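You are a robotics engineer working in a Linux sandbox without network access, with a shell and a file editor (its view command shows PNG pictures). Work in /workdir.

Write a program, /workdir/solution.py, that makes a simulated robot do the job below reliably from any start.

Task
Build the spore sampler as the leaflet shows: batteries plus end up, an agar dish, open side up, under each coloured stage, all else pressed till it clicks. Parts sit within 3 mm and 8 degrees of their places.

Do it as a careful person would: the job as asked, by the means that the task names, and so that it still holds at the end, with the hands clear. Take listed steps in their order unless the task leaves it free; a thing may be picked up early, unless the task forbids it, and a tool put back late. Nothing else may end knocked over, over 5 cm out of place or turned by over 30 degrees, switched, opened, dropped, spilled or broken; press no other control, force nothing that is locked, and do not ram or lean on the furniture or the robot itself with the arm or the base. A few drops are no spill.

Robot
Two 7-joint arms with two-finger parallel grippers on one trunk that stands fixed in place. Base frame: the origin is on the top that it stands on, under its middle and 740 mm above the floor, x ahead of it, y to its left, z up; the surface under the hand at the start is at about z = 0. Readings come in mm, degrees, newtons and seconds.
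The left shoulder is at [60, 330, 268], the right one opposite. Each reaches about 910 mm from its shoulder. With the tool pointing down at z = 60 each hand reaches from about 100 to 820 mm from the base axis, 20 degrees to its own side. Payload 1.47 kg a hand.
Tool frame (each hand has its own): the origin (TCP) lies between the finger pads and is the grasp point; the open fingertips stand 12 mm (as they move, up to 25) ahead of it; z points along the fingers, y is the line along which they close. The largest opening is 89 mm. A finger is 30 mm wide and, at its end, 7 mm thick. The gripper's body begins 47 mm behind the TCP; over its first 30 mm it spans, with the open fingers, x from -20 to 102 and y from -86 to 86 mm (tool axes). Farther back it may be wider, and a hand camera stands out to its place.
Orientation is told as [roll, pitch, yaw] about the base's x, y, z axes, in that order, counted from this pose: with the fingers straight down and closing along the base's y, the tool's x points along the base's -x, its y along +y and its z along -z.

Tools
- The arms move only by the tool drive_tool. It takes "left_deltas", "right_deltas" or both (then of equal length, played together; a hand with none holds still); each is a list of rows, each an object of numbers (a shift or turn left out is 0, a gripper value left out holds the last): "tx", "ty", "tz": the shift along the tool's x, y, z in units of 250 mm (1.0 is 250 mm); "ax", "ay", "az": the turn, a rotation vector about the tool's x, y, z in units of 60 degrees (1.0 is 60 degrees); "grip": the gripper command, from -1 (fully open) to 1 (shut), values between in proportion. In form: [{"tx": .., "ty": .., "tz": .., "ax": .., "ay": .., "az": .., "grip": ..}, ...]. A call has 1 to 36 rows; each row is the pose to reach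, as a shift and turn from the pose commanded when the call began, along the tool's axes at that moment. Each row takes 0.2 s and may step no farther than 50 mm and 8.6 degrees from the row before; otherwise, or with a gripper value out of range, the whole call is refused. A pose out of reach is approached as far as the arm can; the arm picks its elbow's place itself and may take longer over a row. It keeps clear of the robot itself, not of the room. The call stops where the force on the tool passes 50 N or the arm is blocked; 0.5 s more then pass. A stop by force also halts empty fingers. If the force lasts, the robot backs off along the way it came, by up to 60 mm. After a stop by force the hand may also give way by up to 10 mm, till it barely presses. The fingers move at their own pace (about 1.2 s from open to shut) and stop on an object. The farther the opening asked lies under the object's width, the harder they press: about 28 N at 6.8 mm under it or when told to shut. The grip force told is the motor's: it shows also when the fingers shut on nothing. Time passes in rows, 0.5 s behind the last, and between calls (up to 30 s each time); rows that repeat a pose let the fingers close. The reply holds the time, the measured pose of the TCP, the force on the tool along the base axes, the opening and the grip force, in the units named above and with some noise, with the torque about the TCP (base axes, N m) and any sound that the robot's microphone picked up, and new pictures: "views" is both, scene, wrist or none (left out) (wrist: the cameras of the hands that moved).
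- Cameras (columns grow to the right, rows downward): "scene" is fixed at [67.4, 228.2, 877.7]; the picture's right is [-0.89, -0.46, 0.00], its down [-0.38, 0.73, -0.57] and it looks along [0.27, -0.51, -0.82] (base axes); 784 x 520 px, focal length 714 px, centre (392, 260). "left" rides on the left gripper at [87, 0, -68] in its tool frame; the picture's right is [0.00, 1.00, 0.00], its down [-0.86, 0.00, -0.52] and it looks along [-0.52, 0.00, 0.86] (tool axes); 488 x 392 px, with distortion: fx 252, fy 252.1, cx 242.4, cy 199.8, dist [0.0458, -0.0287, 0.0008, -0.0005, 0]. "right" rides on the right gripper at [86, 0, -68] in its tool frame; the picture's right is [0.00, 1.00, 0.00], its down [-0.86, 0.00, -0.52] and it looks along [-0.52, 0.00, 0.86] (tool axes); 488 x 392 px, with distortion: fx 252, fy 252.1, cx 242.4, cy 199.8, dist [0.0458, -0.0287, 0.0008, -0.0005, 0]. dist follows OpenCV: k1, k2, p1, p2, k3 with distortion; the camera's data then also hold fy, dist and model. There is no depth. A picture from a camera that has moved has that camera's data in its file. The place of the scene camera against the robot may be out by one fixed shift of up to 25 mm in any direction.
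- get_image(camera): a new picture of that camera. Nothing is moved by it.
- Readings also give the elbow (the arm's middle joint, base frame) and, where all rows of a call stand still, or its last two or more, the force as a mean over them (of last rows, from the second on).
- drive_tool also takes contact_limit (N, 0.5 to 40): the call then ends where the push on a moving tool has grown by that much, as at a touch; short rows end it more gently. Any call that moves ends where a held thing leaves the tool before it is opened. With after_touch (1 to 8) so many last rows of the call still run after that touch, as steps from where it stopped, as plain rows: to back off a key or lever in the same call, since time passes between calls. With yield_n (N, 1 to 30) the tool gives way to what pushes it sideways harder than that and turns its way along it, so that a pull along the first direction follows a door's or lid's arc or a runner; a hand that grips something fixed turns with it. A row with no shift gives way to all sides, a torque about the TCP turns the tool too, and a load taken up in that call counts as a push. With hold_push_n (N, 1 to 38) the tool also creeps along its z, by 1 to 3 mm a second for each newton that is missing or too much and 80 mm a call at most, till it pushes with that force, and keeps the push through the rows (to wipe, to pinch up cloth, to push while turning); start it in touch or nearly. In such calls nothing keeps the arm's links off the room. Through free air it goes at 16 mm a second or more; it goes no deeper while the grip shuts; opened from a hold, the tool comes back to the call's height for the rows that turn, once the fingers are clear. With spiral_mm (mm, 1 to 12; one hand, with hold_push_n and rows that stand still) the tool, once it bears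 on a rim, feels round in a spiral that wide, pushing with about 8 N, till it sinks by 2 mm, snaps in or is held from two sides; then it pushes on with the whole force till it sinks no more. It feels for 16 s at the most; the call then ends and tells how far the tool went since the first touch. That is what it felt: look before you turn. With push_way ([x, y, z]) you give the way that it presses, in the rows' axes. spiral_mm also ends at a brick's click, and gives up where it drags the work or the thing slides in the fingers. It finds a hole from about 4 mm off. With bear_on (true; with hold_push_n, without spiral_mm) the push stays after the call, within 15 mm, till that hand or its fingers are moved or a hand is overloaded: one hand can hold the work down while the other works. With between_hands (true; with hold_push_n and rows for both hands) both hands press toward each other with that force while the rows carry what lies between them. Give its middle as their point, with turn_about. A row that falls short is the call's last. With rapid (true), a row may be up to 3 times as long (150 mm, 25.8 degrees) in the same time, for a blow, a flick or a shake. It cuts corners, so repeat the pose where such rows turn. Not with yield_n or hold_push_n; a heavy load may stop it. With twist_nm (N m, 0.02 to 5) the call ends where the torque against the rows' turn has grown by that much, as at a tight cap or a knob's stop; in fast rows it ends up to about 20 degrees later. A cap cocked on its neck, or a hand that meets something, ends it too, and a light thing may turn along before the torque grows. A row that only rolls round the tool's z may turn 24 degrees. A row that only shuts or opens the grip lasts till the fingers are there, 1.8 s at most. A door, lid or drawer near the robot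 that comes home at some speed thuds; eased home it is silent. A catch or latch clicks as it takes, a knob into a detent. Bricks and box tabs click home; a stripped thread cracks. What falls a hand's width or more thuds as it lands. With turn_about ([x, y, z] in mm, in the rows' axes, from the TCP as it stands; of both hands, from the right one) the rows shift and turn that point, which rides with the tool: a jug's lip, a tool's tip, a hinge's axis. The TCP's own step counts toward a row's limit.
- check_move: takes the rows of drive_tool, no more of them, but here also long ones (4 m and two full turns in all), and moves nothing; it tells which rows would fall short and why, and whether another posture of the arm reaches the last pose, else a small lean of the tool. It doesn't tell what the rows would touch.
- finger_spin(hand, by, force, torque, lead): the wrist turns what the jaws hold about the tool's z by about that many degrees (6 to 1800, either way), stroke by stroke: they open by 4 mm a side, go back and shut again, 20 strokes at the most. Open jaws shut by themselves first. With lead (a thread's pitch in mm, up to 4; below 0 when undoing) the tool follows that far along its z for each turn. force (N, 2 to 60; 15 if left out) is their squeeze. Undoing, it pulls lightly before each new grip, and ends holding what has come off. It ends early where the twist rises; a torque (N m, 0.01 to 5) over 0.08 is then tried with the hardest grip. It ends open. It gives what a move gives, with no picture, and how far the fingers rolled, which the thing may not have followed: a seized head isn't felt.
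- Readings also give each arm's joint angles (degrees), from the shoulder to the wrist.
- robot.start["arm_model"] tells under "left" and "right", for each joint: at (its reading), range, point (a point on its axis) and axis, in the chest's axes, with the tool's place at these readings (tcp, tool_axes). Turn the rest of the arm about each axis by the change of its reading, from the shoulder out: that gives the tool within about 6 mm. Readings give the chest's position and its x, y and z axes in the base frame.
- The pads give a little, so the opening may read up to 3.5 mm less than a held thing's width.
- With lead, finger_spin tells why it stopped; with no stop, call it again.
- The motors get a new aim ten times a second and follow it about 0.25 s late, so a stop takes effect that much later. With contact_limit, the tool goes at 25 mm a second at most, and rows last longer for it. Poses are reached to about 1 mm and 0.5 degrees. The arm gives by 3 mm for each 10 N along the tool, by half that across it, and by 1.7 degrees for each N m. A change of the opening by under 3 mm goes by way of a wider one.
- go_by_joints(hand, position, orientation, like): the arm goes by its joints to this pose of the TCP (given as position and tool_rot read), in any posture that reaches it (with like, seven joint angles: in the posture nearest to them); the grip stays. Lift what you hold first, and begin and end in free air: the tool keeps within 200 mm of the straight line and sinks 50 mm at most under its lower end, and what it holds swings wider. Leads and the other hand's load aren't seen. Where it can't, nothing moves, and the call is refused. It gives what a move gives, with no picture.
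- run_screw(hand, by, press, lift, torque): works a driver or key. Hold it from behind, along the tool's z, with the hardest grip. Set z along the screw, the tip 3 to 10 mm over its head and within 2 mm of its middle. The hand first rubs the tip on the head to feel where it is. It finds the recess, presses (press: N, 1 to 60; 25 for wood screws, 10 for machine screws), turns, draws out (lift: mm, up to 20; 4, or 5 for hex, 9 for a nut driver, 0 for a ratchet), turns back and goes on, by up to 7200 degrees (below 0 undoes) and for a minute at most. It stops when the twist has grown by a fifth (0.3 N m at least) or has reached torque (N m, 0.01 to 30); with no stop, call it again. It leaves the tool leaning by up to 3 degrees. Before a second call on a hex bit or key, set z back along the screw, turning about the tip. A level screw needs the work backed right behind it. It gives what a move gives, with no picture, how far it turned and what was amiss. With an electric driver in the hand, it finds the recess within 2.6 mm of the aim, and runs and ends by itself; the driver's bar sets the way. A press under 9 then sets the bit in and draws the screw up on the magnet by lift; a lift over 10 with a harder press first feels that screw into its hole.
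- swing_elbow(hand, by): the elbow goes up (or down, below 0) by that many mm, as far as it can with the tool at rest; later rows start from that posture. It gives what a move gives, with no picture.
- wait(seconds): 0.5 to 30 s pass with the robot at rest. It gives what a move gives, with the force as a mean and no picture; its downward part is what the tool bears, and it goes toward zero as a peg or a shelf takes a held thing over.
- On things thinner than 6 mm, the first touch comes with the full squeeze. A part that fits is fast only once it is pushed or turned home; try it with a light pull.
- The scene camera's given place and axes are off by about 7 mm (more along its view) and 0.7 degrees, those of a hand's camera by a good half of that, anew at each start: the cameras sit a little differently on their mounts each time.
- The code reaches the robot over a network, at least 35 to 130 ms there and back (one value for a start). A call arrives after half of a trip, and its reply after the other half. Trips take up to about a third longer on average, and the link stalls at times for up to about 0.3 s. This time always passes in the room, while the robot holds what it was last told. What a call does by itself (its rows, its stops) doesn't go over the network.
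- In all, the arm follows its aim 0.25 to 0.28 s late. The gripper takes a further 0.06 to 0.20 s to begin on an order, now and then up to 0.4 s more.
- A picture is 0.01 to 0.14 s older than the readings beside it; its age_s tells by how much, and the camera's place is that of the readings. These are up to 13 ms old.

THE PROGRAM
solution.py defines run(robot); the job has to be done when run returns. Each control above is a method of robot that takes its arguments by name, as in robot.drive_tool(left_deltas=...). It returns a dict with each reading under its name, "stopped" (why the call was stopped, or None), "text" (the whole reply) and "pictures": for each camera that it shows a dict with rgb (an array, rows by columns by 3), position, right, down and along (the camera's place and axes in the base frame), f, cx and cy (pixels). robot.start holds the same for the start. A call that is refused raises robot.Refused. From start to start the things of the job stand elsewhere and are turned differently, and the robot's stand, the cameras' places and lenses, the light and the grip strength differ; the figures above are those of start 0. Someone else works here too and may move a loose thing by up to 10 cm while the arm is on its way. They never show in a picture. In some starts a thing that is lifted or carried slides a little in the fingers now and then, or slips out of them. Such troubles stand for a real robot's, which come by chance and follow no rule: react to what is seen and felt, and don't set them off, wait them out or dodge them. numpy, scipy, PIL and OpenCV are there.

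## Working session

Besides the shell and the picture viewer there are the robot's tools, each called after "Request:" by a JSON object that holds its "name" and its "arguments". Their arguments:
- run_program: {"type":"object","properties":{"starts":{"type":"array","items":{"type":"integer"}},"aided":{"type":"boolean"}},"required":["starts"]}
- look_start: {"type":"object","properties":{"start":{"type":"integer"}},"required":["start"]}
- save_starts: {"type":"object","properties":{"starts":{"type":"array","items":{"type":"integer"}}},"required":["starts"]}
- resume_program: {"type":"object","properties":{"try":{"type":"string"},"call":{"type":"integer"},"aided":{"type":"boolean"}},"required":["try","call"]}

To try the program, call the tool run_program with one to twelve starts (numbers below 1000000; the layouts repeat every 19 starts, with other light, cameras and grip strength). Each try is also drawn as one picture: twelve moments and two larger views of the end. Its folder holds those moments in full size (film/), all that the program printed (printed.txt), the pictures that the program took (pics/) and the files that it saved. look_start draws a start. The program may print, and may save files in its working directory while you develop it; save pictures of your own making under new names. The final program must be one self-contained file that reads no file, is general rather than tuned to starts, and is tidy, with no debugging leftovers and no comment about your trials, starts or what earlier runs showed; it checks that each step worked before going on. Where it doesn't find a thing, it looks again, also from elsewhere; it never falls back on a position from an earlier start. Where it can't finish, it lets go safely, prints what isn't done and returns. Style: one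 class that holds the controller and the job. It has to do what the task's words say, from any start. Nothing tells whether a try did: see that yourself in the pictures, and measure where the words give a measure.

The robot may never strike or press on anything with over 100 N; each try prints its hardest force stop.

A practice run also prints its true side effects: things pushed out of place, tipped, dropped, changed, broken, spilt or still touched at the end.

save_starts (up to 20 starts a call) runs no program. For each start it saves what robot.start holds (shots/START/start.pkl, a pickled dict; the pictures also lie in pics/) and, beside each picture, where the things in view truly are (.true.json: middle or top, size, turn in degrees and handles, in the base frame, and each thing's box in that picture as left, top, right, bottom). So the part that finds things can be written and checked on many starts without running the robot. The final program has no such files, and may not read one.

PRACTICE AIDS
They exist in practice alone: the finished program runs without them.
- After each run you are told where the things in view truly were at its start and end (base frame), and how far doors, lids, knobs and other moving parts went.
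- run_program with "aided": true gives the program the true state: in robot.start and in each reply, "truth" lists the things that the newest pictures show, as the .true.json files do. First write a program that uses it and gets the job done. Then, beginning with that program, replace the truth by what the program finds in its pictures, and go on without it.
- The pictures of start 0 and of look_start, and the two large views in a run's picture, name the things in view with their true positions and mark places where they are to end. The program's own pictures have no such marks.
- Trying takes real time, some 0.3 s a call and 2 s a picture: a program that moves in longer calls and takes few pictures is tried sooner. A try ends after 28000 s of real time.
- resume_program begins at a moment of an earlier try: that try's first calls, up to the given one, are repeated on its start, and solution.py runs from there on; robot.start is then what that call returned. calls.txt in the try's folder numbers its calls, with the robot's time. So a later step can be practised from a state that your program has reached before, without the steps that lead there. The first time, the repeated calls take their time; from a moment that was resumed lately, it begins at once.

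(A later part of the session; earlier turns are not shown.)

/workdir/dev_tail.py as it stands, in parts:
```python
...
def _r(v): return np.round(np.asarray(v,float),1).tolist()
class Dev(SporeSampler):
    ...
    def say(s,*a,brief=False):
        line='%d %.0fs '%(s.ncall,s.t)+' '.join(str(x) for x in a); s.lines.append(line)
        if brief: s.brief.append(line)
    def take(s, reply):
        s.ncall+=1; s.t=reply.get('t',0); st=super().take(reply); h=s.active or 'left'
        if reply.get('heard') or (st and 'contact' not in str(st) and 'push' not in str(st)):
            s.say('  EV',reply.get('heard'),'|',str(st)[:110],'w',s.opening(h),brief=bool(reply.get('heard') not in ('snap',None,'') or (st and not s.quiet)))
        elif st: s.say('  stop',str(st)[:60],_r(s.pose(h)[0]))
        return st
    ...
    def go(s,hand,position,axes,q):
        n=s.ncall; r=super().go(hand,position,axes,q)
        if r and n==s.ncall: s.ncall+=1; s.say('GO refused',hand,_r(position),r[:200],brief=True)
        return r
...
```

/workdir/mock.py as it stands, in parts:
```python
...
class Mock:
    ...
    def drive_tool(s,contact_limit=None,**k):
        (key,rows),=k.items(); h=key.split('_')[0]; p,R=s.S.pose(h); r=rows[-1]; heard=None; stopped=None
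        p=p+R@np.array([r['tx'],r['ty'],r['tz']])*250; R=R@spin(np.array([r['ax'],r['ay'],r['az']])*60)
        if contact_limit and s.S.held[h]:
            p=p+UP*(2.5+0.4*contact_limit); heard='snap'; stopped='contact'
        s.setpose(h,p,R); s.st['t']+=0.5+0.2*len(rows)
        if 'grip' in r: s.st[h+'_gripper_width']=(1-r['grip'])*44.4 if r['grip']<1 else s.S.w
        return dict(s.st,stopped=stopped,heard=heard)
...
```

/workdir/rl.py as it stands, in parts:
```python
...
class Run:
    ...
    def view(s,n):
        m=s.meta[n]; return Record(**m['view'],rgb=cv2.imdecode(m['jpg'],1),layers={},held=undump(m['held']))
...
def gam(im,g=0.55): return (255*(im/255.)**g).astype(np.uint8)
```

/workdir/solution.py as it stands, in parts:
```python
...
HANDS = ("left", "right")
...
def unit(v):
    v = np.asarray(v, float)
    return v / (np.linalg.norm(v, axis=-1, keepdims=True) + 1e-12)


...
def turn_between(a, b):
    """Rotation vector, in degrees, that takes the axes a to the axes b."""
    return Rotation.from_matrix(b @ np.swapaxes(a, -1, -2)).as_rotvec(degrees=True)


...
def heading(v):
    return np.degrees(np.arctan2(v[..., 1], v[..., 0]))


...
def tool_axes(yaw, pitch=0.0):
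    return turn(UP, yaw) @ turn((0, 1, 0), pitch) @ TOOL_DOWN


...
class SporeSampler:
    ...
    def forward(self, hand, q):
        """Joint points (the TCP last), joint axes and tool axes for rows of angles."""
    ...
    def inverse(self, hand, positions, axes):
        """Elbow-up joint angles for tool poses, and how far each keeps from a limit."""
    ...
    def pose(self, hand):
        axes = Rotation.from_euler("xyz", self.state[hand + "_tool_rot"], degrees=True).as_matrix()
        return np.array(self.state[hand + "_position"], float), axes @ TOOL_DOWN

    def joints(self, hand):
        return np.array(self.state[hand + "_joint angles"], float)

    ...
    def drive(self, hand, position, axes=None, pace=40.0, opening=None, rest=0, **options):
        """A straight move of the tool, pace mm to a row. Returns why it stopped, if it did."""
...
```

```bash
cd /workdir; cat > exp2_tail.py <<'EOF'

class Exp(Dev):
    def rows(s,hand,ps,As):
        start,frame=s.aim[hand]
        return [dict(zip(("tx","ty","tz","ax","ay","az"),np.r_[(p-start)@frame/250,turn_between(frame,a)@frame/60].tolist())) for p,a in zip(ps,As)]
    def drv(s,hand,p,a):
        p=np.array(p,float); q,l=s.inverse(hand,p,a); q0=s.inverse(hand,*s.aim[hand])[0][0]
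        for n in range(2,200):
            pts,_,ax=s.forward(hand,np.linspace(q0,q[0],n)); pts=pts[:,7]
            if np.linalg.norm(np.diff(pts,axis=0),axis=1).max()<48 and np.linalg.norm(turn_between(ax[:-1],ax[1:]),axis=1).max()<8.3: break
        t=s.t; i=1
        while i<n:
            j=min(i+20,n)
            try: st=s.take(s.robot.drive_tool(**{hand+'_deltas':s.rows(hand,pts[i:j],ax[i:j])}))
            except s.robot.Refused as e: s.say('ref',e); return
            s.aim[hand]=(pts[j-1],ax[j-1]); i=j
        s.say('drv',hand,_r(p),'rows',n,'dt %.1f'%(s.t-t),'miss',_r(s.pose(hand)[0]-p),'lim %.0f'%l[0],'\n    q',_r(s.joints(hand)),'plan',_r(q[0]),st)
        if np.linalg.norm(s.pose(hand)[0]-p)>5: s.aim[hand]=s.pose(hand); s.say(s.state['text'][-300:])
    def gg(s,hand,p,a):
        p=np.array(p,float); q,l=s.inverse(hand,p,a); t=s.t; q0=s.joints(hand); p0=s.pose(hand)[0]
        pts=s.forward(hand,np.linspace(q0,q[0],20))[0][:,7]; d=unit(p-p0); dev=np.linalg.norm(np.cross(pts-p0,d),axis=1).max()
        r=s.go(hand,p,a,q[0]); s.say('go',hand,_r(p),'dq',_r(q[0]-q0),'len %.0f dev %.0f'%(np.linalg.norm(np.diff(pts,axis=0),axis=1).sum(),dev),'dt %.1f'%(s.t-t),r,'qerr',_r(s.joints(hand)-q[0]))
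    def chk(s,hand,p,a):
        p=np.array(p,float); q,l=s.inverse(hand,p,a)
        o=s.robot.check_move(**{hand+'_deltas':s.rows(hand,[p],[a])})
        s.say('chk',hand,_r(p),'yaw %.0f'%heading(-a[:,0]),'lim %.0f'%l[0],_r(q[0]),{k:v for k,v in o.items() if k not in('pictures',)})
    def build(s):
        for h in HANDS: s.drive(h,np.r_[s.pose(h)[0][:2],360])
        s.gg('left',(100,660,400),tool_axes(20)); s.gg('right',(100,-660,400),tool_axes(-20))
        s.active='right'
        P=[((400,-100,250),150),((250,100,200),-120),((400,-400,200),90),((170,187,160),-150),((450,0,200),-100),((100,-660,400),-20)]
        for p,y in P: s.drv('right',p,tool_axes(y))
        for p,y in P: s.gg('right',p,tool_axes(y))
        s.gg('right',(300,-338,200),tool_axes(180))
        for y in (180,135,90,45,20):
            for z in (200,35): s.chk('right',(190,-338,z),tool_axes(y))
        for y in (180,90,30): s.gg('right',(190,-338,130),tool_axes(y)); s.gg('right',(300,-338,200),tool_axes(y))
        for y in (180,90,30): s.drv('right',(300,-338,200),tool_axes(y)); s.drv('right',(190,-338,130),tool_axes(y)); s.drv('right',(300,-338,200),tool_axes(y))
        s.gg('right',(260,100,200),tool_axes(180))
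        for y in (180,-135,-90,135,90): s.chk('right',(170,187,140),tool_axes(y)); 
        s.gg('right',(100,-660,400),tool_axes(-20)); s.active='left'
        s.gg('left',(325,-246,300),tool_axes(150)); s.gg('left',(100,660,400),tool_axes(20)); s.drv('left',(325,-246,300),tool_axes(150))
def run(robot):
    s=Exp(robot)
    try: s.build()
    except BaseException: s.say(traceback.format_exc()[-900:],brief=True)
    open('log.txt','w').write('\n'.join(s.lines)+'\n'); print(s.brief[-1:])
EOF
cat src/*.py dev_tail.py exp2_tail.py > solution.py; python3 -m py_compile solution.py
```

```text
(no output)
```

Request:
{"name": "run_program", "arguments": {"starts": [4], "aided": true}}

```text
start 4: the program ran to its end; ended at 118 s after 55 calls; force stops 0; side effects: none; picture: runs/013_start4/film.png
truly, at the start (base frame, mm): sampler base middle [393.0, 20.0, 35.0], turned -90.0 degrees; agar dish middle [543.0, -246.0, 12.0], turned -145.0 degrees; agar dish middle [370.0, -273.0, 17.0], turned 179.0 degrees; agar dish middle [373.0, -118.0, 17.0], turned -4.0 degrees; agar dish middle [225.0, -41.0, 17.0], turned -163.0 degrees; agar dish middle [302.0, -18.0, 17.0], turned 169.0 degrees; sampler battery middle [217.0, -194.0, 34.0], turned -13.0 degrees; sampler battery middle [189.0, -322.0, 13.0], turned 179.0 degrees; purple jet stage middle [385.0, 193.0, 23.0], turned -135.0 degrees; blue jet stage middle [468.0, 305.0, 23.0], turned -90.0 degrees; green jet stage middle [483.0, 215.0, 23.0], turned -90.0 degrees; yellow jet stage middle [378.0, 305.0, 23.0], turned -90.0 degrees; red jet stage middle [143.0, 153.0, 14.0], turned 98.0 degrees; inlet cone middle [242.0, 84.0, 29.0], turned -14.0 degrees; dust cap middle [248.0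, -103.0, 17.0], turned -92.0 degrees; flow meter middle [325.0, -246.0, 47.0], turned 57.0 degrees
truly, at the end (base frame, mm): sampler base middle [393.0, 20.0, 35.0], turned -90.0 degrees; agar dish middle [543.0, -246.0, 12.0], turned -145.0 degrees; agar dish middle [370.0, -273.0, 17.0], turned 179.0 degrees; agar dish middle [373.0, -118.0, 17.0], turned -4.0 degrees; agar dish middle [225.0, -41.0, 17.0], turned -163.0 degrees; agar dish middle [302.0, -18.0, 17.0], turned 169.0 degrees; sampler battery middle [217.0, -194.0, 34.0], turned -13.0 degrees; sampler battery middle [189.0, -322.0, 13.0], turned 179.0 degrees; purple jet stage middle [385.0, 193.0, 23.0], turned -135.0 degrees; blue jet stage middle [468.0, 305.0, 23.0], turned -90.0 degrees; green jet stage middle [483.0, 215.0, 23.0], turned -90.0 degrees; yellow jet stage middle [378.0, 305.0, 23.0], turned -90.0 degrees; red jet stage middle [143.0, 153.0, 14.0], turned 98.0 degrees; inlet cone middle [242.0, 84.0, 29.0], turned -14.0 degrees; dust cap middle [248.0, -103.0, 17.0], turned -92.0 degrees; flow meter middle [325.0, -246.0, 47.0], turned 57.0 degrees
['24 68s GO refused right [190.0, -338.0, 130.0] it found no way there; nothing moved']
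```

```bash
cd /workdir; cat runs/013_start4/log.txt | sed 's/, / /g' | cut -c1-420
```

```text
3 7s go left [100.0 660.0 400.0] dq [-144.4 -2.1 22.4 -3.0 9.0 6.7 255.5] len 702 dev 162 dt 5.8 None qerr [2.5 -0.1 -1.9 0.0 -0.8 -0.0 0.7]
4 13s go right [100.0 -660.0 400.0] dq [-144.6 -3.1 22.4 -2.5 8.6 7.1 255.5] len 710 dev 164 dt 5.8 None qerr [2.5 0.1 -1.9 -0.1 -0.6 0.1 0.6]
6 19s drv right [400.0 -100.0 250.0] rows 22 dt 5.4 miss [0.3 -0.2 0.8] lim 55 
    q [-17.1 -17.9 46.2 125.5 13.9 67.8 52.3] plan [34.1 -12.1 0.0 126.1 0.0 65.9 64.1] None
7 22s drv right [250.0 100.0 200.0] rows 12 dt 3.0 miss [0.4 -1.2 0.2] lim 55 
    q [1.9 3.5 65.1 120.0 -3.8 58.5 8.8] plan [66.2 1.8 0.0 119.7 0.0 58.5 6.2] None
8 26s drv right [400.0 -400.0 200.0] rows 20 dt 4.4 miss [-0.2 -0.3 -0.8] lim 37 
    q [-43.0 -25.4 29.0 143.3 13.8 59.9 67.0] plan [-11.6 -22.1 0.0 143.6 0.0 58.6 78.4] None
9 30s drv right [170.0 187.0 160.0] rows 19 dt 4.4 miss [15.7 -8.0 2.7] lim 51 
    q [20.9 27.6 63.0 108.9 -28.1 61.1 68.1] plan [78.0 15.0 0.0 109.6 0.0 55.4 48.0] None
9 30s  out of reach approached as far as the arm can: row 18 (row 18: the arm would meet the other arm; short by 18.0 mm and 3.0 degrees)
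right joints allow a turn about the tool's z of: [120.0 0.0]
chest position: [0.1 -0.1 268.1]
chest axes: [[1.0 0.0001 0.0] [-0.0001 1.0 0.0] [0.0 0.0 1.0]]
10 32s drv right [450.0 0.0 200.0] rows 8 dt 2.0 miss [-2.3 0.6 -2.6] lim 56 
    q [-27.6 32.5 80.0 109.4 -34.6 68.1 -15.4] plan [40.2 9.2 0.0 110.4 0.0 60.3 -39.7] None
12 40s drv right [100.0 -660.0 400.0] rows 35 dt 8.1 miss [-0.2 1.4 -4.9] lim 58 
    q [-175.8 56.0 135.9 111.1 -38.0 110.6 160.2] plan [-83.1 -26.2 0.0 113.7 0.0 92.5 116.9] None
12 40s  88.9
right_gripper_force: 0.0
right_joint angles: [-175.8 56.0 135.9 111.1 -38.0 110.6 160.2]
right_elbow: [-160.5 -381.6 461.3]
right joints allow a turn about the tool's z of: [10.0 -260.0]
chest position: [0.1 -0.1 268.1]
chest axes: [[1.0 0.0 0.0] [0.0 1.0 0.0] [0.0 0.0 1.0]]
13 45s go right [400.0 -100.0 250.0] dq [209.9 -68.1 -135.9 15.0 38.0 -44.7 -96.1] len 832 dev 213 dt 4.8 None qerr [-0.1 -0.1 0.1 0.2 -0.0 -0.2 0.1]
14 47s go right [250.0 100.0 200.0] dq [32.2 14.0 -0.1 -6.6 0.0 -7.2 -58.0] len 259 dev 20 dt 2.1 None qerr [-15.1 0.3 15.4 -0.4 -0.9 0.3 0.6]
15 50s go right [400.0 -400.0 200.0] dq [-62.7 -24.2 -15.4 24.3 0.9 -0.2 71.6] len 570 dev 98 dt 3.0 None qerr [0.9 0.2 -0.8 -0.3 -0.3 0.2 0.4]
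16 50s GO refused right [170.0 187.0 160.0] it found no way there; nothing moved
16 50s go right [170.0 187.0 160.0] dq [88.7 36.9 0.8 -33.7 0.3 -3.4 -30.8] len 712 dev 140 dt 0.0 it found no way there; nothing moved qerr [-88.7 -36.9 -0.8 33.7 -0.3 3.4 30.8]
17 54s go right [450.0 0.0 200.0] dq [50.9 31.1 0.8 -32.9 0.3 1.5 -118.5] len 422 dev 55 dt 3.9 None qerr [-2.7 0.2 2.9 -0.2 -0.6 0.3 0.5]
18 58s go right [100.0 -660.0 400.0] dq [-120.6 -35.6 -2.9 3.5 0.6 31.9 156.1] len 967 dev 244 dt 3.9 None qerr [3.1 0.0 -2.2 -0.1 -1.1 0.1 1.2]
19 61s go right [300.0 -338.0 200.0] dq [78.1 -21.8 2.2 46.4 1.1 -24.6 -120.0] len 468 dev 80 dt 3.1 None qerr [-0.3 0.1 0.2 -0.1 0.2 -0.0 -0.3]
19 61s chk right [190.0 -338.0 200.0] yaw 180 lim 10 [-3.5 -83.2 0.0 170.8 0.0 92.4 -3.5] {'stopped': None 'text': 'every row is in reach' 'every row is in reach': '' 'truth': [{'name': 'sampler base' 'centre': [393.0 20.0 35.0] 'size': [200.0 100.0 51.0] 'yaw': -90.0 'tilt': 0 'foot_top_z': [9.0 60.0]} {'name': 'agar dish' 'centre': [543.0 -246.0 12.0] 'size': [39.0 39.0 15.0] 'yaw': -145.0 'tilt': 16 'foot_top_z': 
19 61s chk right [190.0 -338.0 35.0] yaw 180 lim -19 [-3.5 -95.6 0.0 200.0 0.0 75.7 -3.5] {'stopped': None 'text': 'right hand would fall short: row 1 (row 1: joint 2 4 at its end (1 is at the shoulder); short by 48.0 mm and 0.0 degrees; another posture of the arm reaches the last pose)' 'right hand would fall short': 'row 1 (row 1: joint 2 4 at its end (1 is at the shoulder); short by 48.0 mm and 0.0 degrees; anothe
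19 61s chk right [190.0 -338.0 200.0] yaw 135 lim 10 [-3.5 -83.2 0.0 170.8 0.0 92.4 41.5] {'stopped': None 'text': 'every row is in reach' 'every row is in reach': '' 'truth': [{'name': 'sampler base' 'centre': [393.0 20.0 35.0] 'size': [200.0 100.0 51.0] 'yaw': -90.0 'tilt': 0 'foot_top_z': [9.0 60.0]} {'name': 'agar dish' 'centre': [543.0 -246.0 12.0] 'size': [39.0 39.0 15.0] 'yaw': -145.0 'tilt': 16 'foot_top_z': 
19 61s chk right [190.0 -338.0 35.0] yaw 135 lim -19 [-3.5 -95.6 0.0 200.0 0.0 75.6 41.5] {'stopped': None 'text': 'right hand would fall short: row 1 (row 1: joint 2 4 at its end (1 is at the shoulder); short by 50.0 mm and 11.0 degrees; another posture of the arm reaches the last pose)' 'right hand would fall short': 'row 1 (row 1: joint 2 4 at its end (1 is at the shoulder); short by 50.0 mm and 11.0 degrees; anot
19 61s chk right [190.0 -338.0 200.0] yaw 90 lim 10 [-3.5 -83.2 0.0 170.8 0.0 92.4 86.5] {'stopped': None 'text': "right hand would fall short: row 1 (row 1: the arm would meet the robot's body; short by 19.0 mm and 15.0 degrees; no clear posture reaches the last pose from here; it does with the tool turned by [0.0 15.0 0.0] degrees about the base axes)" 'right hand would fall short': "row 1 (row 1: the arm would mee
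19 61s chk right [190.0 -338.0 35.0] yaw 90 lim -19 [-3.5 -95.6 0.0 200.0 0.0 75.6 86.5] {'stopped': None 'text': 'right hand would fall short: row 1 (row 1: joint 2 4 at its end (1 is at the shoulder); short by 48.0 mm and 21.0 degrees; no clear posture reaches the last pose from here)' 'right hand would fall short': 'row 1 (row 1: joint 2 4 at its end (1 is at the shoulder); short by 48.0 mm and 21.0 degrees; no cl
19 61s chk right [190.0 -338.0 200.0] yaw 45 lim 10 [-3.5 -83.2 0.0 170.8 0.0 92.4 131.5] {'stopped': None 'text': 'every row is in reach' 'every row is in reach': '' 'truth': [{'name': 'sampler base' 'centre': [393.0 20.0 35.0] 'size': [200.0 100.0 51.0] 'yaw': -90.0 'tilt': 0 'foot_top_z': [9.0 60.0]} {'name': 'agar dish' 'centre': [543.0 -246.0 12.0] 'size': [39.0 39.0 15.0] 'yaw': -145.0 'tilt': 16 'foot_top_z': 
19 61s chk right [190.0 -338.0 35.0] yaw 45 lim -19 [-3.5 -95.6 0.0 200.0 0.0 75.6 131.5] {'stopped': None 'text': "right hand would fall short: row 1 (row 1: the arm would meet the robot's body; short by 53.0 mm and 36.0 degrees; no clear posture reaches the last pose from here; it does with the tool turned by [-11.0 11.0 0.0] degrees about the base axes)" 'right hand would fall short': "row 1 (row 1: the arm would 
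19 61s chk right [190.0 -338.0 200.0] yaw 20 lim 10 [-3.5 -83.2 0.0 170.8 0.0 92.4 156.5] {'stopped': None 'text': "right hand would fall short: row 1 (row 1: the arm would meet the robot's body; short by 10.0 mm and 14.0 degrees; no clear posture reaches the last pose from here; it does with the tool turned by [-10.0 28.0 0.0] degrees about the base axes)" 'right hand would fall short': "row 1 (row 1: the arm would 
19 61s chk right [190.0 -338.0 35.0] yaw 20 lim -19 [-3.5 -95.6 0.0 200.0 0.0 75.6 156.5] {'stopped': None 'text': 'right hand would fall short: row 1 (row 1: joint 2 4 at its end (1 is at the shoulder); short by 47.0 mm and 37.0 degrees; no clear posture reaches the last pose from here; it does with the tool turned by [-10.0 28.0 0.0] degrees about the base axes)' 'right hand would fall short': 'row 1 (row 1: joint 
20 64s go right [190.0 -338.0 130.0] dq [-1.3 -41.8 -0.2 23.6 -0.2 18.2 -1.3] len 136 dev 15 dt 2.7 None qerr [31.2 -8.8 -33.9 -2.4 -33.7 11.4 32.1]
21 66s go right [300.0 -338.0 200.0] dq [-29.6 50.5 33.9 -21.1 33.7 -29.6 -30.5] len 146 dev 29 dt 1.8 None qerr [0.1 0.4 0.0 -0.2 -0.2 -0.0 0.3]
22 66s GO refused right [190.0 -338.0 130.0] it found no way there; nothing moved
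22 66s go right [190.0 -338.0 130.0] dq [-1.7 -42.1 0.0 23.7 0.2 18.2 88.1] len 136 dev 15 dt 0.0 it found no way there; nothing moved qerr [1.7 42.1 0.0 -23.7 -0.2 -18.2 -88.1]
23 68s go right [300.0 -338.0 200.0] dq [-0.1 -0.4 0.0 0.2 0.2 -0.0 89.7] len 1 dev 0 dt 2.6 None qerr [-1.3 0.1 1.1 0.0 0.9 -0.1 -0.9]
24 68s GO refused right [190.0 -338.0 130.0] it found no way there; nothing moved
24 68s go right [190.0 -338.0 130.0] dq [-0.3 -41.8 -1.1 23.5 -0.9 18.3 59.3] len 135 dev 15 dt 0.0 it found no way there; nothing moved qerr [0.3 41.8 1.1 -23.5 0.9 -18.3 -59.3]
25 70s go right [300.0 -338.0 200.0] dq [1.3 -0.1 -1.1 -0.0 -0.9 0.1 60.9] len 0 dev 0 dt 2.1 None qerr [-0.4 -0.0 0.3 0.0 0.1 -0.2 -0.3]
26 75s drv right [300.0 -338.0 200.0] rows 20 dt 4.5 miss [0.0 -0.4 -0.7] lim 21 
    q [35.0 -55.9 -31.5 158.5 -26.4 74.9 23.5] plan [-1.9 -48.0 0.0 160.0 0.0 68.0 -1.9] None
27 76s drv right [190.0 -338.0 130.0] rows 5 dt 1.4 miss [1.1 -0.2 0.2] lim -3 
    q [25.4 -97.0 -32.2 181.3 -32.0 95.8 26.2] plan [-3.5 -89.7 0.0 183.5 0.0 86.2 -3.5] None
28 79s drv right [300.0 -338.0 200.0] rows 5 dt 2.2 miss [0.0 -1.4 0.7] lim 21 
    q [44.1 -61.3 -37.7 157.7 -33.2 79.5 30.6] plan [-1.9 -48.0 0.0 160.0 0.0 68.0 -1.9] None
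29 82s drv right [300.0 -338.0 200.0] rows 12 dt 3.6 miss [0.1 -0.3 -0.7] lim 21 
    q [22.1 -51.0 -20.9 159.3 -17.2 70.8 104.3] plan [-1.9 -48.0 0.0 160.0 0.0 68.0 88.1] None
30 84s drv right [190.0 -338.0 130.0] rows 5 dt 1.4 miss [19.4 -0.3 25.7] lim -3 
    q [14.8 -80.7 -17.2 176.6 -17.1 84.1 103.7] plan [-3.5 -89.7 0.0 183.5 0.0 86.2 86.5] None
30 84s t of reach approached as far as the arm can: row 4 (row 4: the arm would meet the robot's body; short by 34.0 mm and 0.0 degrees)
right joints allow a turn about the tool's z of: [60.0 -230.0]
chest position: [0.1 -0.1 268.1]
chest axes: [[1.0 -0.0001 0.0] [0.0001 1.0 0.0] [0.0 0.0 1.0]]
31 86s drv right [300.0 -338.0 200.0] rows 4 dt 2.0 miss [0.5 -0.2 0.8] lim 21 
    q [22.4 -51.0 -21.0 159.1 -17.2 71.0 104.5] plan [-1.9 -48.0 0.0 160.0 0.0 68.0 88.1] None
32 88s drv right [300.0 -338.0 200.0] rows 9 dt 2.2 miss [0.6 -0.5 1.7] lim 21 
    q [7.5 -48.4 -8.3 159.6 -6.7 68.7 154.2] plan [-1.9 -48.0 0.0 160.0 0.0 68.0 148.1] None
33 91s drv right [190.0 -338.0 130.0] rows 5 dt 3.2 miss [10.8 0.6 17.5] lim -3 
    q [-33.7 -90.2 29.2 177.5 29.1 92.4 117.4] plan [-3.5 -89.7 0.0 183.5 0.0 86.2 146.5] None
33 91s t hand out of reach approached as far as the arm can: row 4 (row 4: the arm would meet the robot's body; short by 20.0 mm and 0.0 degrees)
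right joints allow a turn about the tool's z of: [0.0 -30.0]
chest position: [0.1 -0.1 268.1]
chest axes: [[1.0 0.0 0.0] [0.0 1.0 0.0] [0.0 0.0 1.0]]
34 92s drv right [300.0 -338.0 200.0] rows 4 dt 1.4 miss [1.0 -0.4 -1.3] lim 21 
    q [-47.3 -60.4 37.3 157.9 32.6 78.5 116.5] plan [-1.9 -48.0 0.0 160.0 0.0 68.0 148.1] None
35 95s go right [260.0 100.0 200.0] dq [112.4 62.9 -37.3 -39.1 -32.6 -19.8 -51.4] len 481 dev 85 dt 2.9 None qerr [-9.2 0.2 9.4 -0.2 -0.8 0.2 0.4]
35 95s chk right [170.0 187.0 140.0] yaw 180 lim 48 [78.0 16.6 0.0 111.0 0.0 52.5 78.0] {'stopped': None 'text': 'right hand would fall short: row 1 (row 1: the arm would meet the other arm; short by 7.0 mm and 0.0 degrees; no clear posture reaches the last pose from here; it does with the tool turned by [15.0 0.0 0.0] degrees about the base axes)' 'right hand would fall short': 'row 1 (row 1: the arm would meet the 
35 95s chk right [170.0 187.0 140.0] yaw -135 lim 48 [78.0 16.6 0.0 111.0 0.0 52.5 33.0] {'stopped': None 'text': 'right hand would fall short: row 1 (row 1: the arm would meet the other arm; short by 7.0 mm and 2.0 degrees; no clear posture reaches the last pose from here; it does with the tool turned by [11.0 11.0 0.0] degrees about the base axes)' 'right hand would fall short': 'row 1 (row 1: the arm would meet th
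35 95s chk right [170.0 187.0 140.0] yaw -90 lim 48 [78.0 16.6 0.0 111.0 0.0 52.5 -12.0] {'stopped': None 'text': 'right hand would fall short: row 1 (row 1: the arm would meet the other arm; short by 10.0 mm and 6.0 degrees; no clear posture reaches the last pose from here; it does with the tool turned by [0.0 15.0 0.0] degrees about the base axes)' 'right hand would fall short': 'row 1 (row 1: the arm would meet th
35 95s chk right [170.0 187.0 140.0] yaw 135 lim 48 [78.0 16.6 0.0 111.0 0.0 52.5 123.0] {'stopped': None 'text': 'right hand would fall short: row 1 (row 1: the arm would meet the other arm; short by 7.0 mm and 2.0 degrees; no clear posture reaches the last pose from here; it does with the tool turned by [11.0 -11.0 0.0] degrees about the base axes)' 'right hand would fall short': 'row 1 (row 1: the arm would meet t
35 95s chk right [170.0 187.0 140.0] yaw 90 lim 7 [78.0 16.6 0.0 111.0 0.0 52.5 168.0] {'stopped': None 'text': 'right hand would fall short: row 1 (row 1: the arm would meet the other arm; short by 7.0 mm and 4.0 degrees; no clear posture reaches the last pose from here; it does with the tool turned by [-11.0 11.0 0.0] degrees about the base axes)' 'right hand would fall short': 'row 1 (row 1: the arm would meet the
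36 99s go right [100.0 -660.0 400.0] dq [-139.0 -28.9 -9.4 -4.9 0.8 33.6 51.4] len 1097 dev 312 dt 4.1 None qerr [2.2 -0.2 -1.6 0.1 -0.6 -0.1 1.0]
37 104s go left [325.0 -246.0 300.0] dq [145.8 62.2 1.9 -58.7 0.8 -3.4 -82.3] len 1312 dev 379 dt 4.7 None qerr [-0.8 0.6 1.5 -0.9 -0.9 0.6 0.6]
38 109s go left [100.0 660.0 400.0] dq [-147.6 -62.6 -1.5 59.5 0.9 2.8 81.0] len 1315 dev 380 dt 4.5 None qerr [1.7 0.3 -1.2 -0.4 -0.5 0.2 0.4]
40 118s drv left [325.0 -246.0 300.0] rows 36 dt 9.0 miss [1.8 0.4 1.6] lim 31 
    q [39.2 45.4 54.8 52.9 -35.9 95.5 49.9] plan [65.3 35.8 0.0 55.1 -0.0 89.1 35.3] None
```

```bash
cd /workdir
for r in 012_start4 012_start2 012_start3; do echo $r; grep -E "EV|==" runs/$r/log.txt | grep -v "EV None" | sed 's/|.*//' | awk '{$1="";$2=""; printf "%s;",$0}'; echo; done; sed -n '/== purple/,/== blue/p' runs/012_start3/log.txt | cut -c1-150 | tail -22
```

```text
012_start4
  == cover;  == purple;  EV snap;  == blue;  EV snap, pop;  == green;  EV snap;  == yellow;  EV snap, pop, snap;  == red;  EV snap, pop, pop;  EV snap;  == cone;  EV snap, pop, pop;  EV snap, snap;  == cap;  EV snap, pop, pop;  EV snap, snap, snap;  == meter;  EV snap;  EV snap;
012_start2
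  == cover;  EV snap;  == purple;  EV snap;  == blue;  EV snap;  == green;  EV snap;  == yellow;  EV snap, pop;  == red;  EV snap;  == cone;  EV thud;
012_start3
  == cover;  EV snap;  == purple;  EV snap;  == blue;  EV snap;  == green;  EV snap;  == yellow;
47 61s   sight v5 purple stage [402.5, 195.3, 9.0] tilt 0.0 like 0.69 match 0.83 ERR[0.5, 0.3, -0.5] tilt0 moved [0.2, -0.4, 0.0]
49 62s   sight v6 purple stage [402.7, 195.2, 9.0] tilt 0.0 like 0.65 match 0.79 ERR[0.7, 0.2, -0.5] tilt0 moved [0.1, -0.1, -0.0]
54 69s   grip True w 56.0 at [403.1, 195.2, 34.3]
57 73s   held v7 purple stage [394.2, 25.4, 135.7] tilt 0.3 like 0.65 match 0.71 ERR[0.2, 0.5, 0.2] tilt0 change [0.3, -0.1, 0.0] 0.1 deg
57 73s   sight v7 base [393.5, 20.1, 9.1] tilt 0.0 like 0.70 match 0.83 ERR[0.5, 0.1, -0.4] tilt0 moved [0.0, -0.1, -0.0]
59 78s   held v8 purple stage [393.6, 25.4, 65.2] tilt 0.2 like 0.65 match 0.68 ERR[0.6, 0.4, -0.3] tilt0 change [-0.4, 0.1, 0.0] 0.1 deg
64 84s      down h 3.6 xy [393.9, 25.3] F [-0.5, 0.1, -0.5] T [0.01, 0.0, -0.01] []
65 85s      opened h 3.6 xy [393.9, 25.3] F [-1.0, -0.2, 0.2] T [0.0, -0.02, -0.01] []
72 93s      step h 6.7 xy [394.2, 25.3] F [-0.5, 0.4, 0.2] T [0.01, 0.01, 0.0] []
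73 94s      step h 5.2 xy [393.3, 25.6] F [0.6, 0.4, -0.1] T [0.03, -0.01, 0.01] []
74 95s      step h 4.2 xy [393.7, 25.3] F [0.2, 0.3, -0.3] T [0.01, -0.02, -0.02] []
75 96s      step h 3.0 xy [393.6, 25.2] F [-0.1, 1.0, 0.5] T [-0.01, -0.03, 0.01] []
76 96s      step h 3.2 xy [393.7, 25.2] F [-0.1, -0.5, 0.2] T [-0.01, -0.01, -0.04] []
77 97s      step h 1.0 xy [393.6, 25.2] F [0.0, 0.7, -0.7] T [-0.02, -0.03, 0.02] []
78 98s      step h 1.2 xy [393.7, 25.1] F [-0.3, 0.9, 0.7] T [0.02, 0.0, 0.0] []
79 100s      step h 0.3 xy [394.0, 25.0] F [-0.4, 1.1, 1.9] T [0.01, -0.01, 0.0] []
80 101s   EV snap | None w 0.2
80 101s      step h -0.5 xy [393.4, 25.3] F [-0.8, -0.1, 3.8] T [-0.01, 0.06, -0.01] ['snap']
81 102s   EV None | stopped in row 1 (left hand): the held thing left the tool; the commanded pose is now the measured one w 2.2
81 102s      lifted h 4.8 xy [392.7, 26.0] F [1.0, 0.9, 0.5] T [-0.01, 0.02, 0.0] ['snap']
84 105s   after purple stage [393.6, 25.2, 55.6] tilt 0.3 like 0.70 match 0.87 ERR[0.5, 0.2, 0.1] tilt0 off [0.1, 0.1, 0.5] ['snap']
84 105s == blue
```

```bash
cd /workdir; python3 - <<'EOF'
from rl import *
R=Run('012_start4')
ims=[gam(R.view(n).rgb) for n in (39,40,41,42,43,44)]
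cv2.imwrite('tmp/a.png',np.vstack([np.hstack(ims[:3]),np.hstack(ims[3:])])[...,::-1])
for n in (39,40,42): print(R.view(n).tool[0], heading(-R.view(n).tool[1][:,0]))
EOF
grep -n "" runs/012_start4/printed.txt | head -5 | cut -c1-300
```

```text
[393.8  26.6 271. ] 119.99999999999997
[ 325.6 -246.3  164.4] -134.9
[394.8  93.7 199.1] -119.99999999999997
1:00 256s   EV snap, pop, pop | stopped in row 9 (right hand): it sank and bears again, or is held from two sides; the commanded pose is now t w 27.1
2:201 257s   EV snap, snap, snap | None w 36.1
3:203 258s   after dust cap [393.7, 25.3, 192.2] tilt 1.5 like 0.58 match 0.86 ERR[-0.3, 0.1, -2.0] tilt0 off [-0.2, 0.5, 0.3] ['snap', 'pop', 'pop', 'snap', 'snap', 'snap'
4:231 298s   after flow meter [393.0, 92.9, 41.7] tilt 0.1 like 0.57 match 0.90 ERR[0.1, -1.0, -0.9] tilt0 off [-0.4, -0.5, -0.2] ['snap']
5:t 298 calls 231 pics 45 cpu 19
```

View /workdir/tmp/a.png

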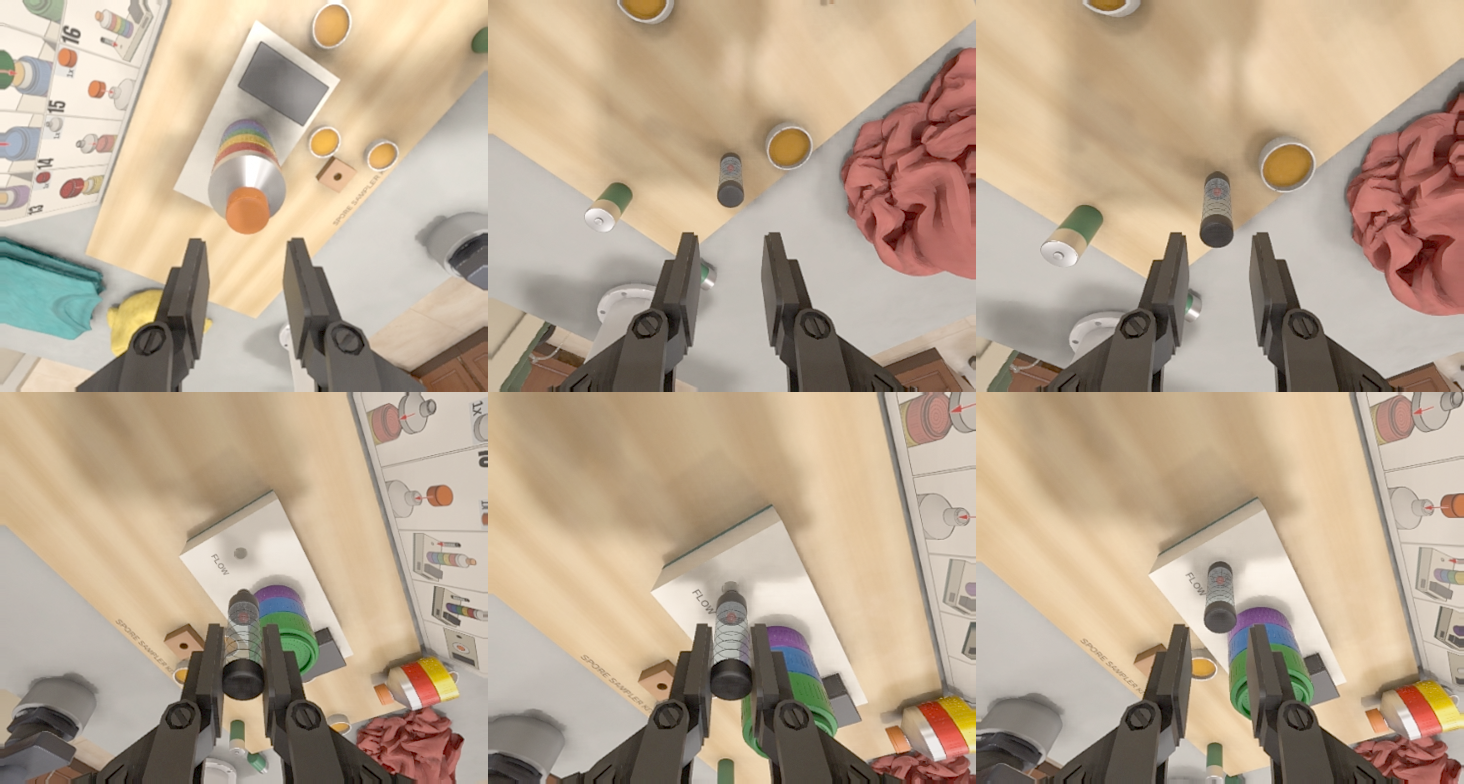

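```bash
cd /workdir; python3 - <<'EOF'
from rl import *
R=Run('012_start2')
print(len(R.meta))
ims=[gam(R.view(n).rgb,0.7) for n in (32,33,34,35)]
cv2.imwrite('tmp/a.png',np.vstack([np.hstack(ims[:2]),np.hstack(ims[2:])])[...,::-1])
for n in (32,33,34,35): print([ (t['centre'],t['tilt'],t['yaw']) for t in R.view(n).truth if 'cone' in t['name']])
EOF
```

```text
50
[([522.0, -80.0, 41.0], 35, -148.0)]
[([522.0, -80.0, 41.0], 35, -148.0)]
[([522.0, -80.0, 41.0], 35, -148.0)]
[([522.0, -80.0, 41.0], 35, -148.0)]
```

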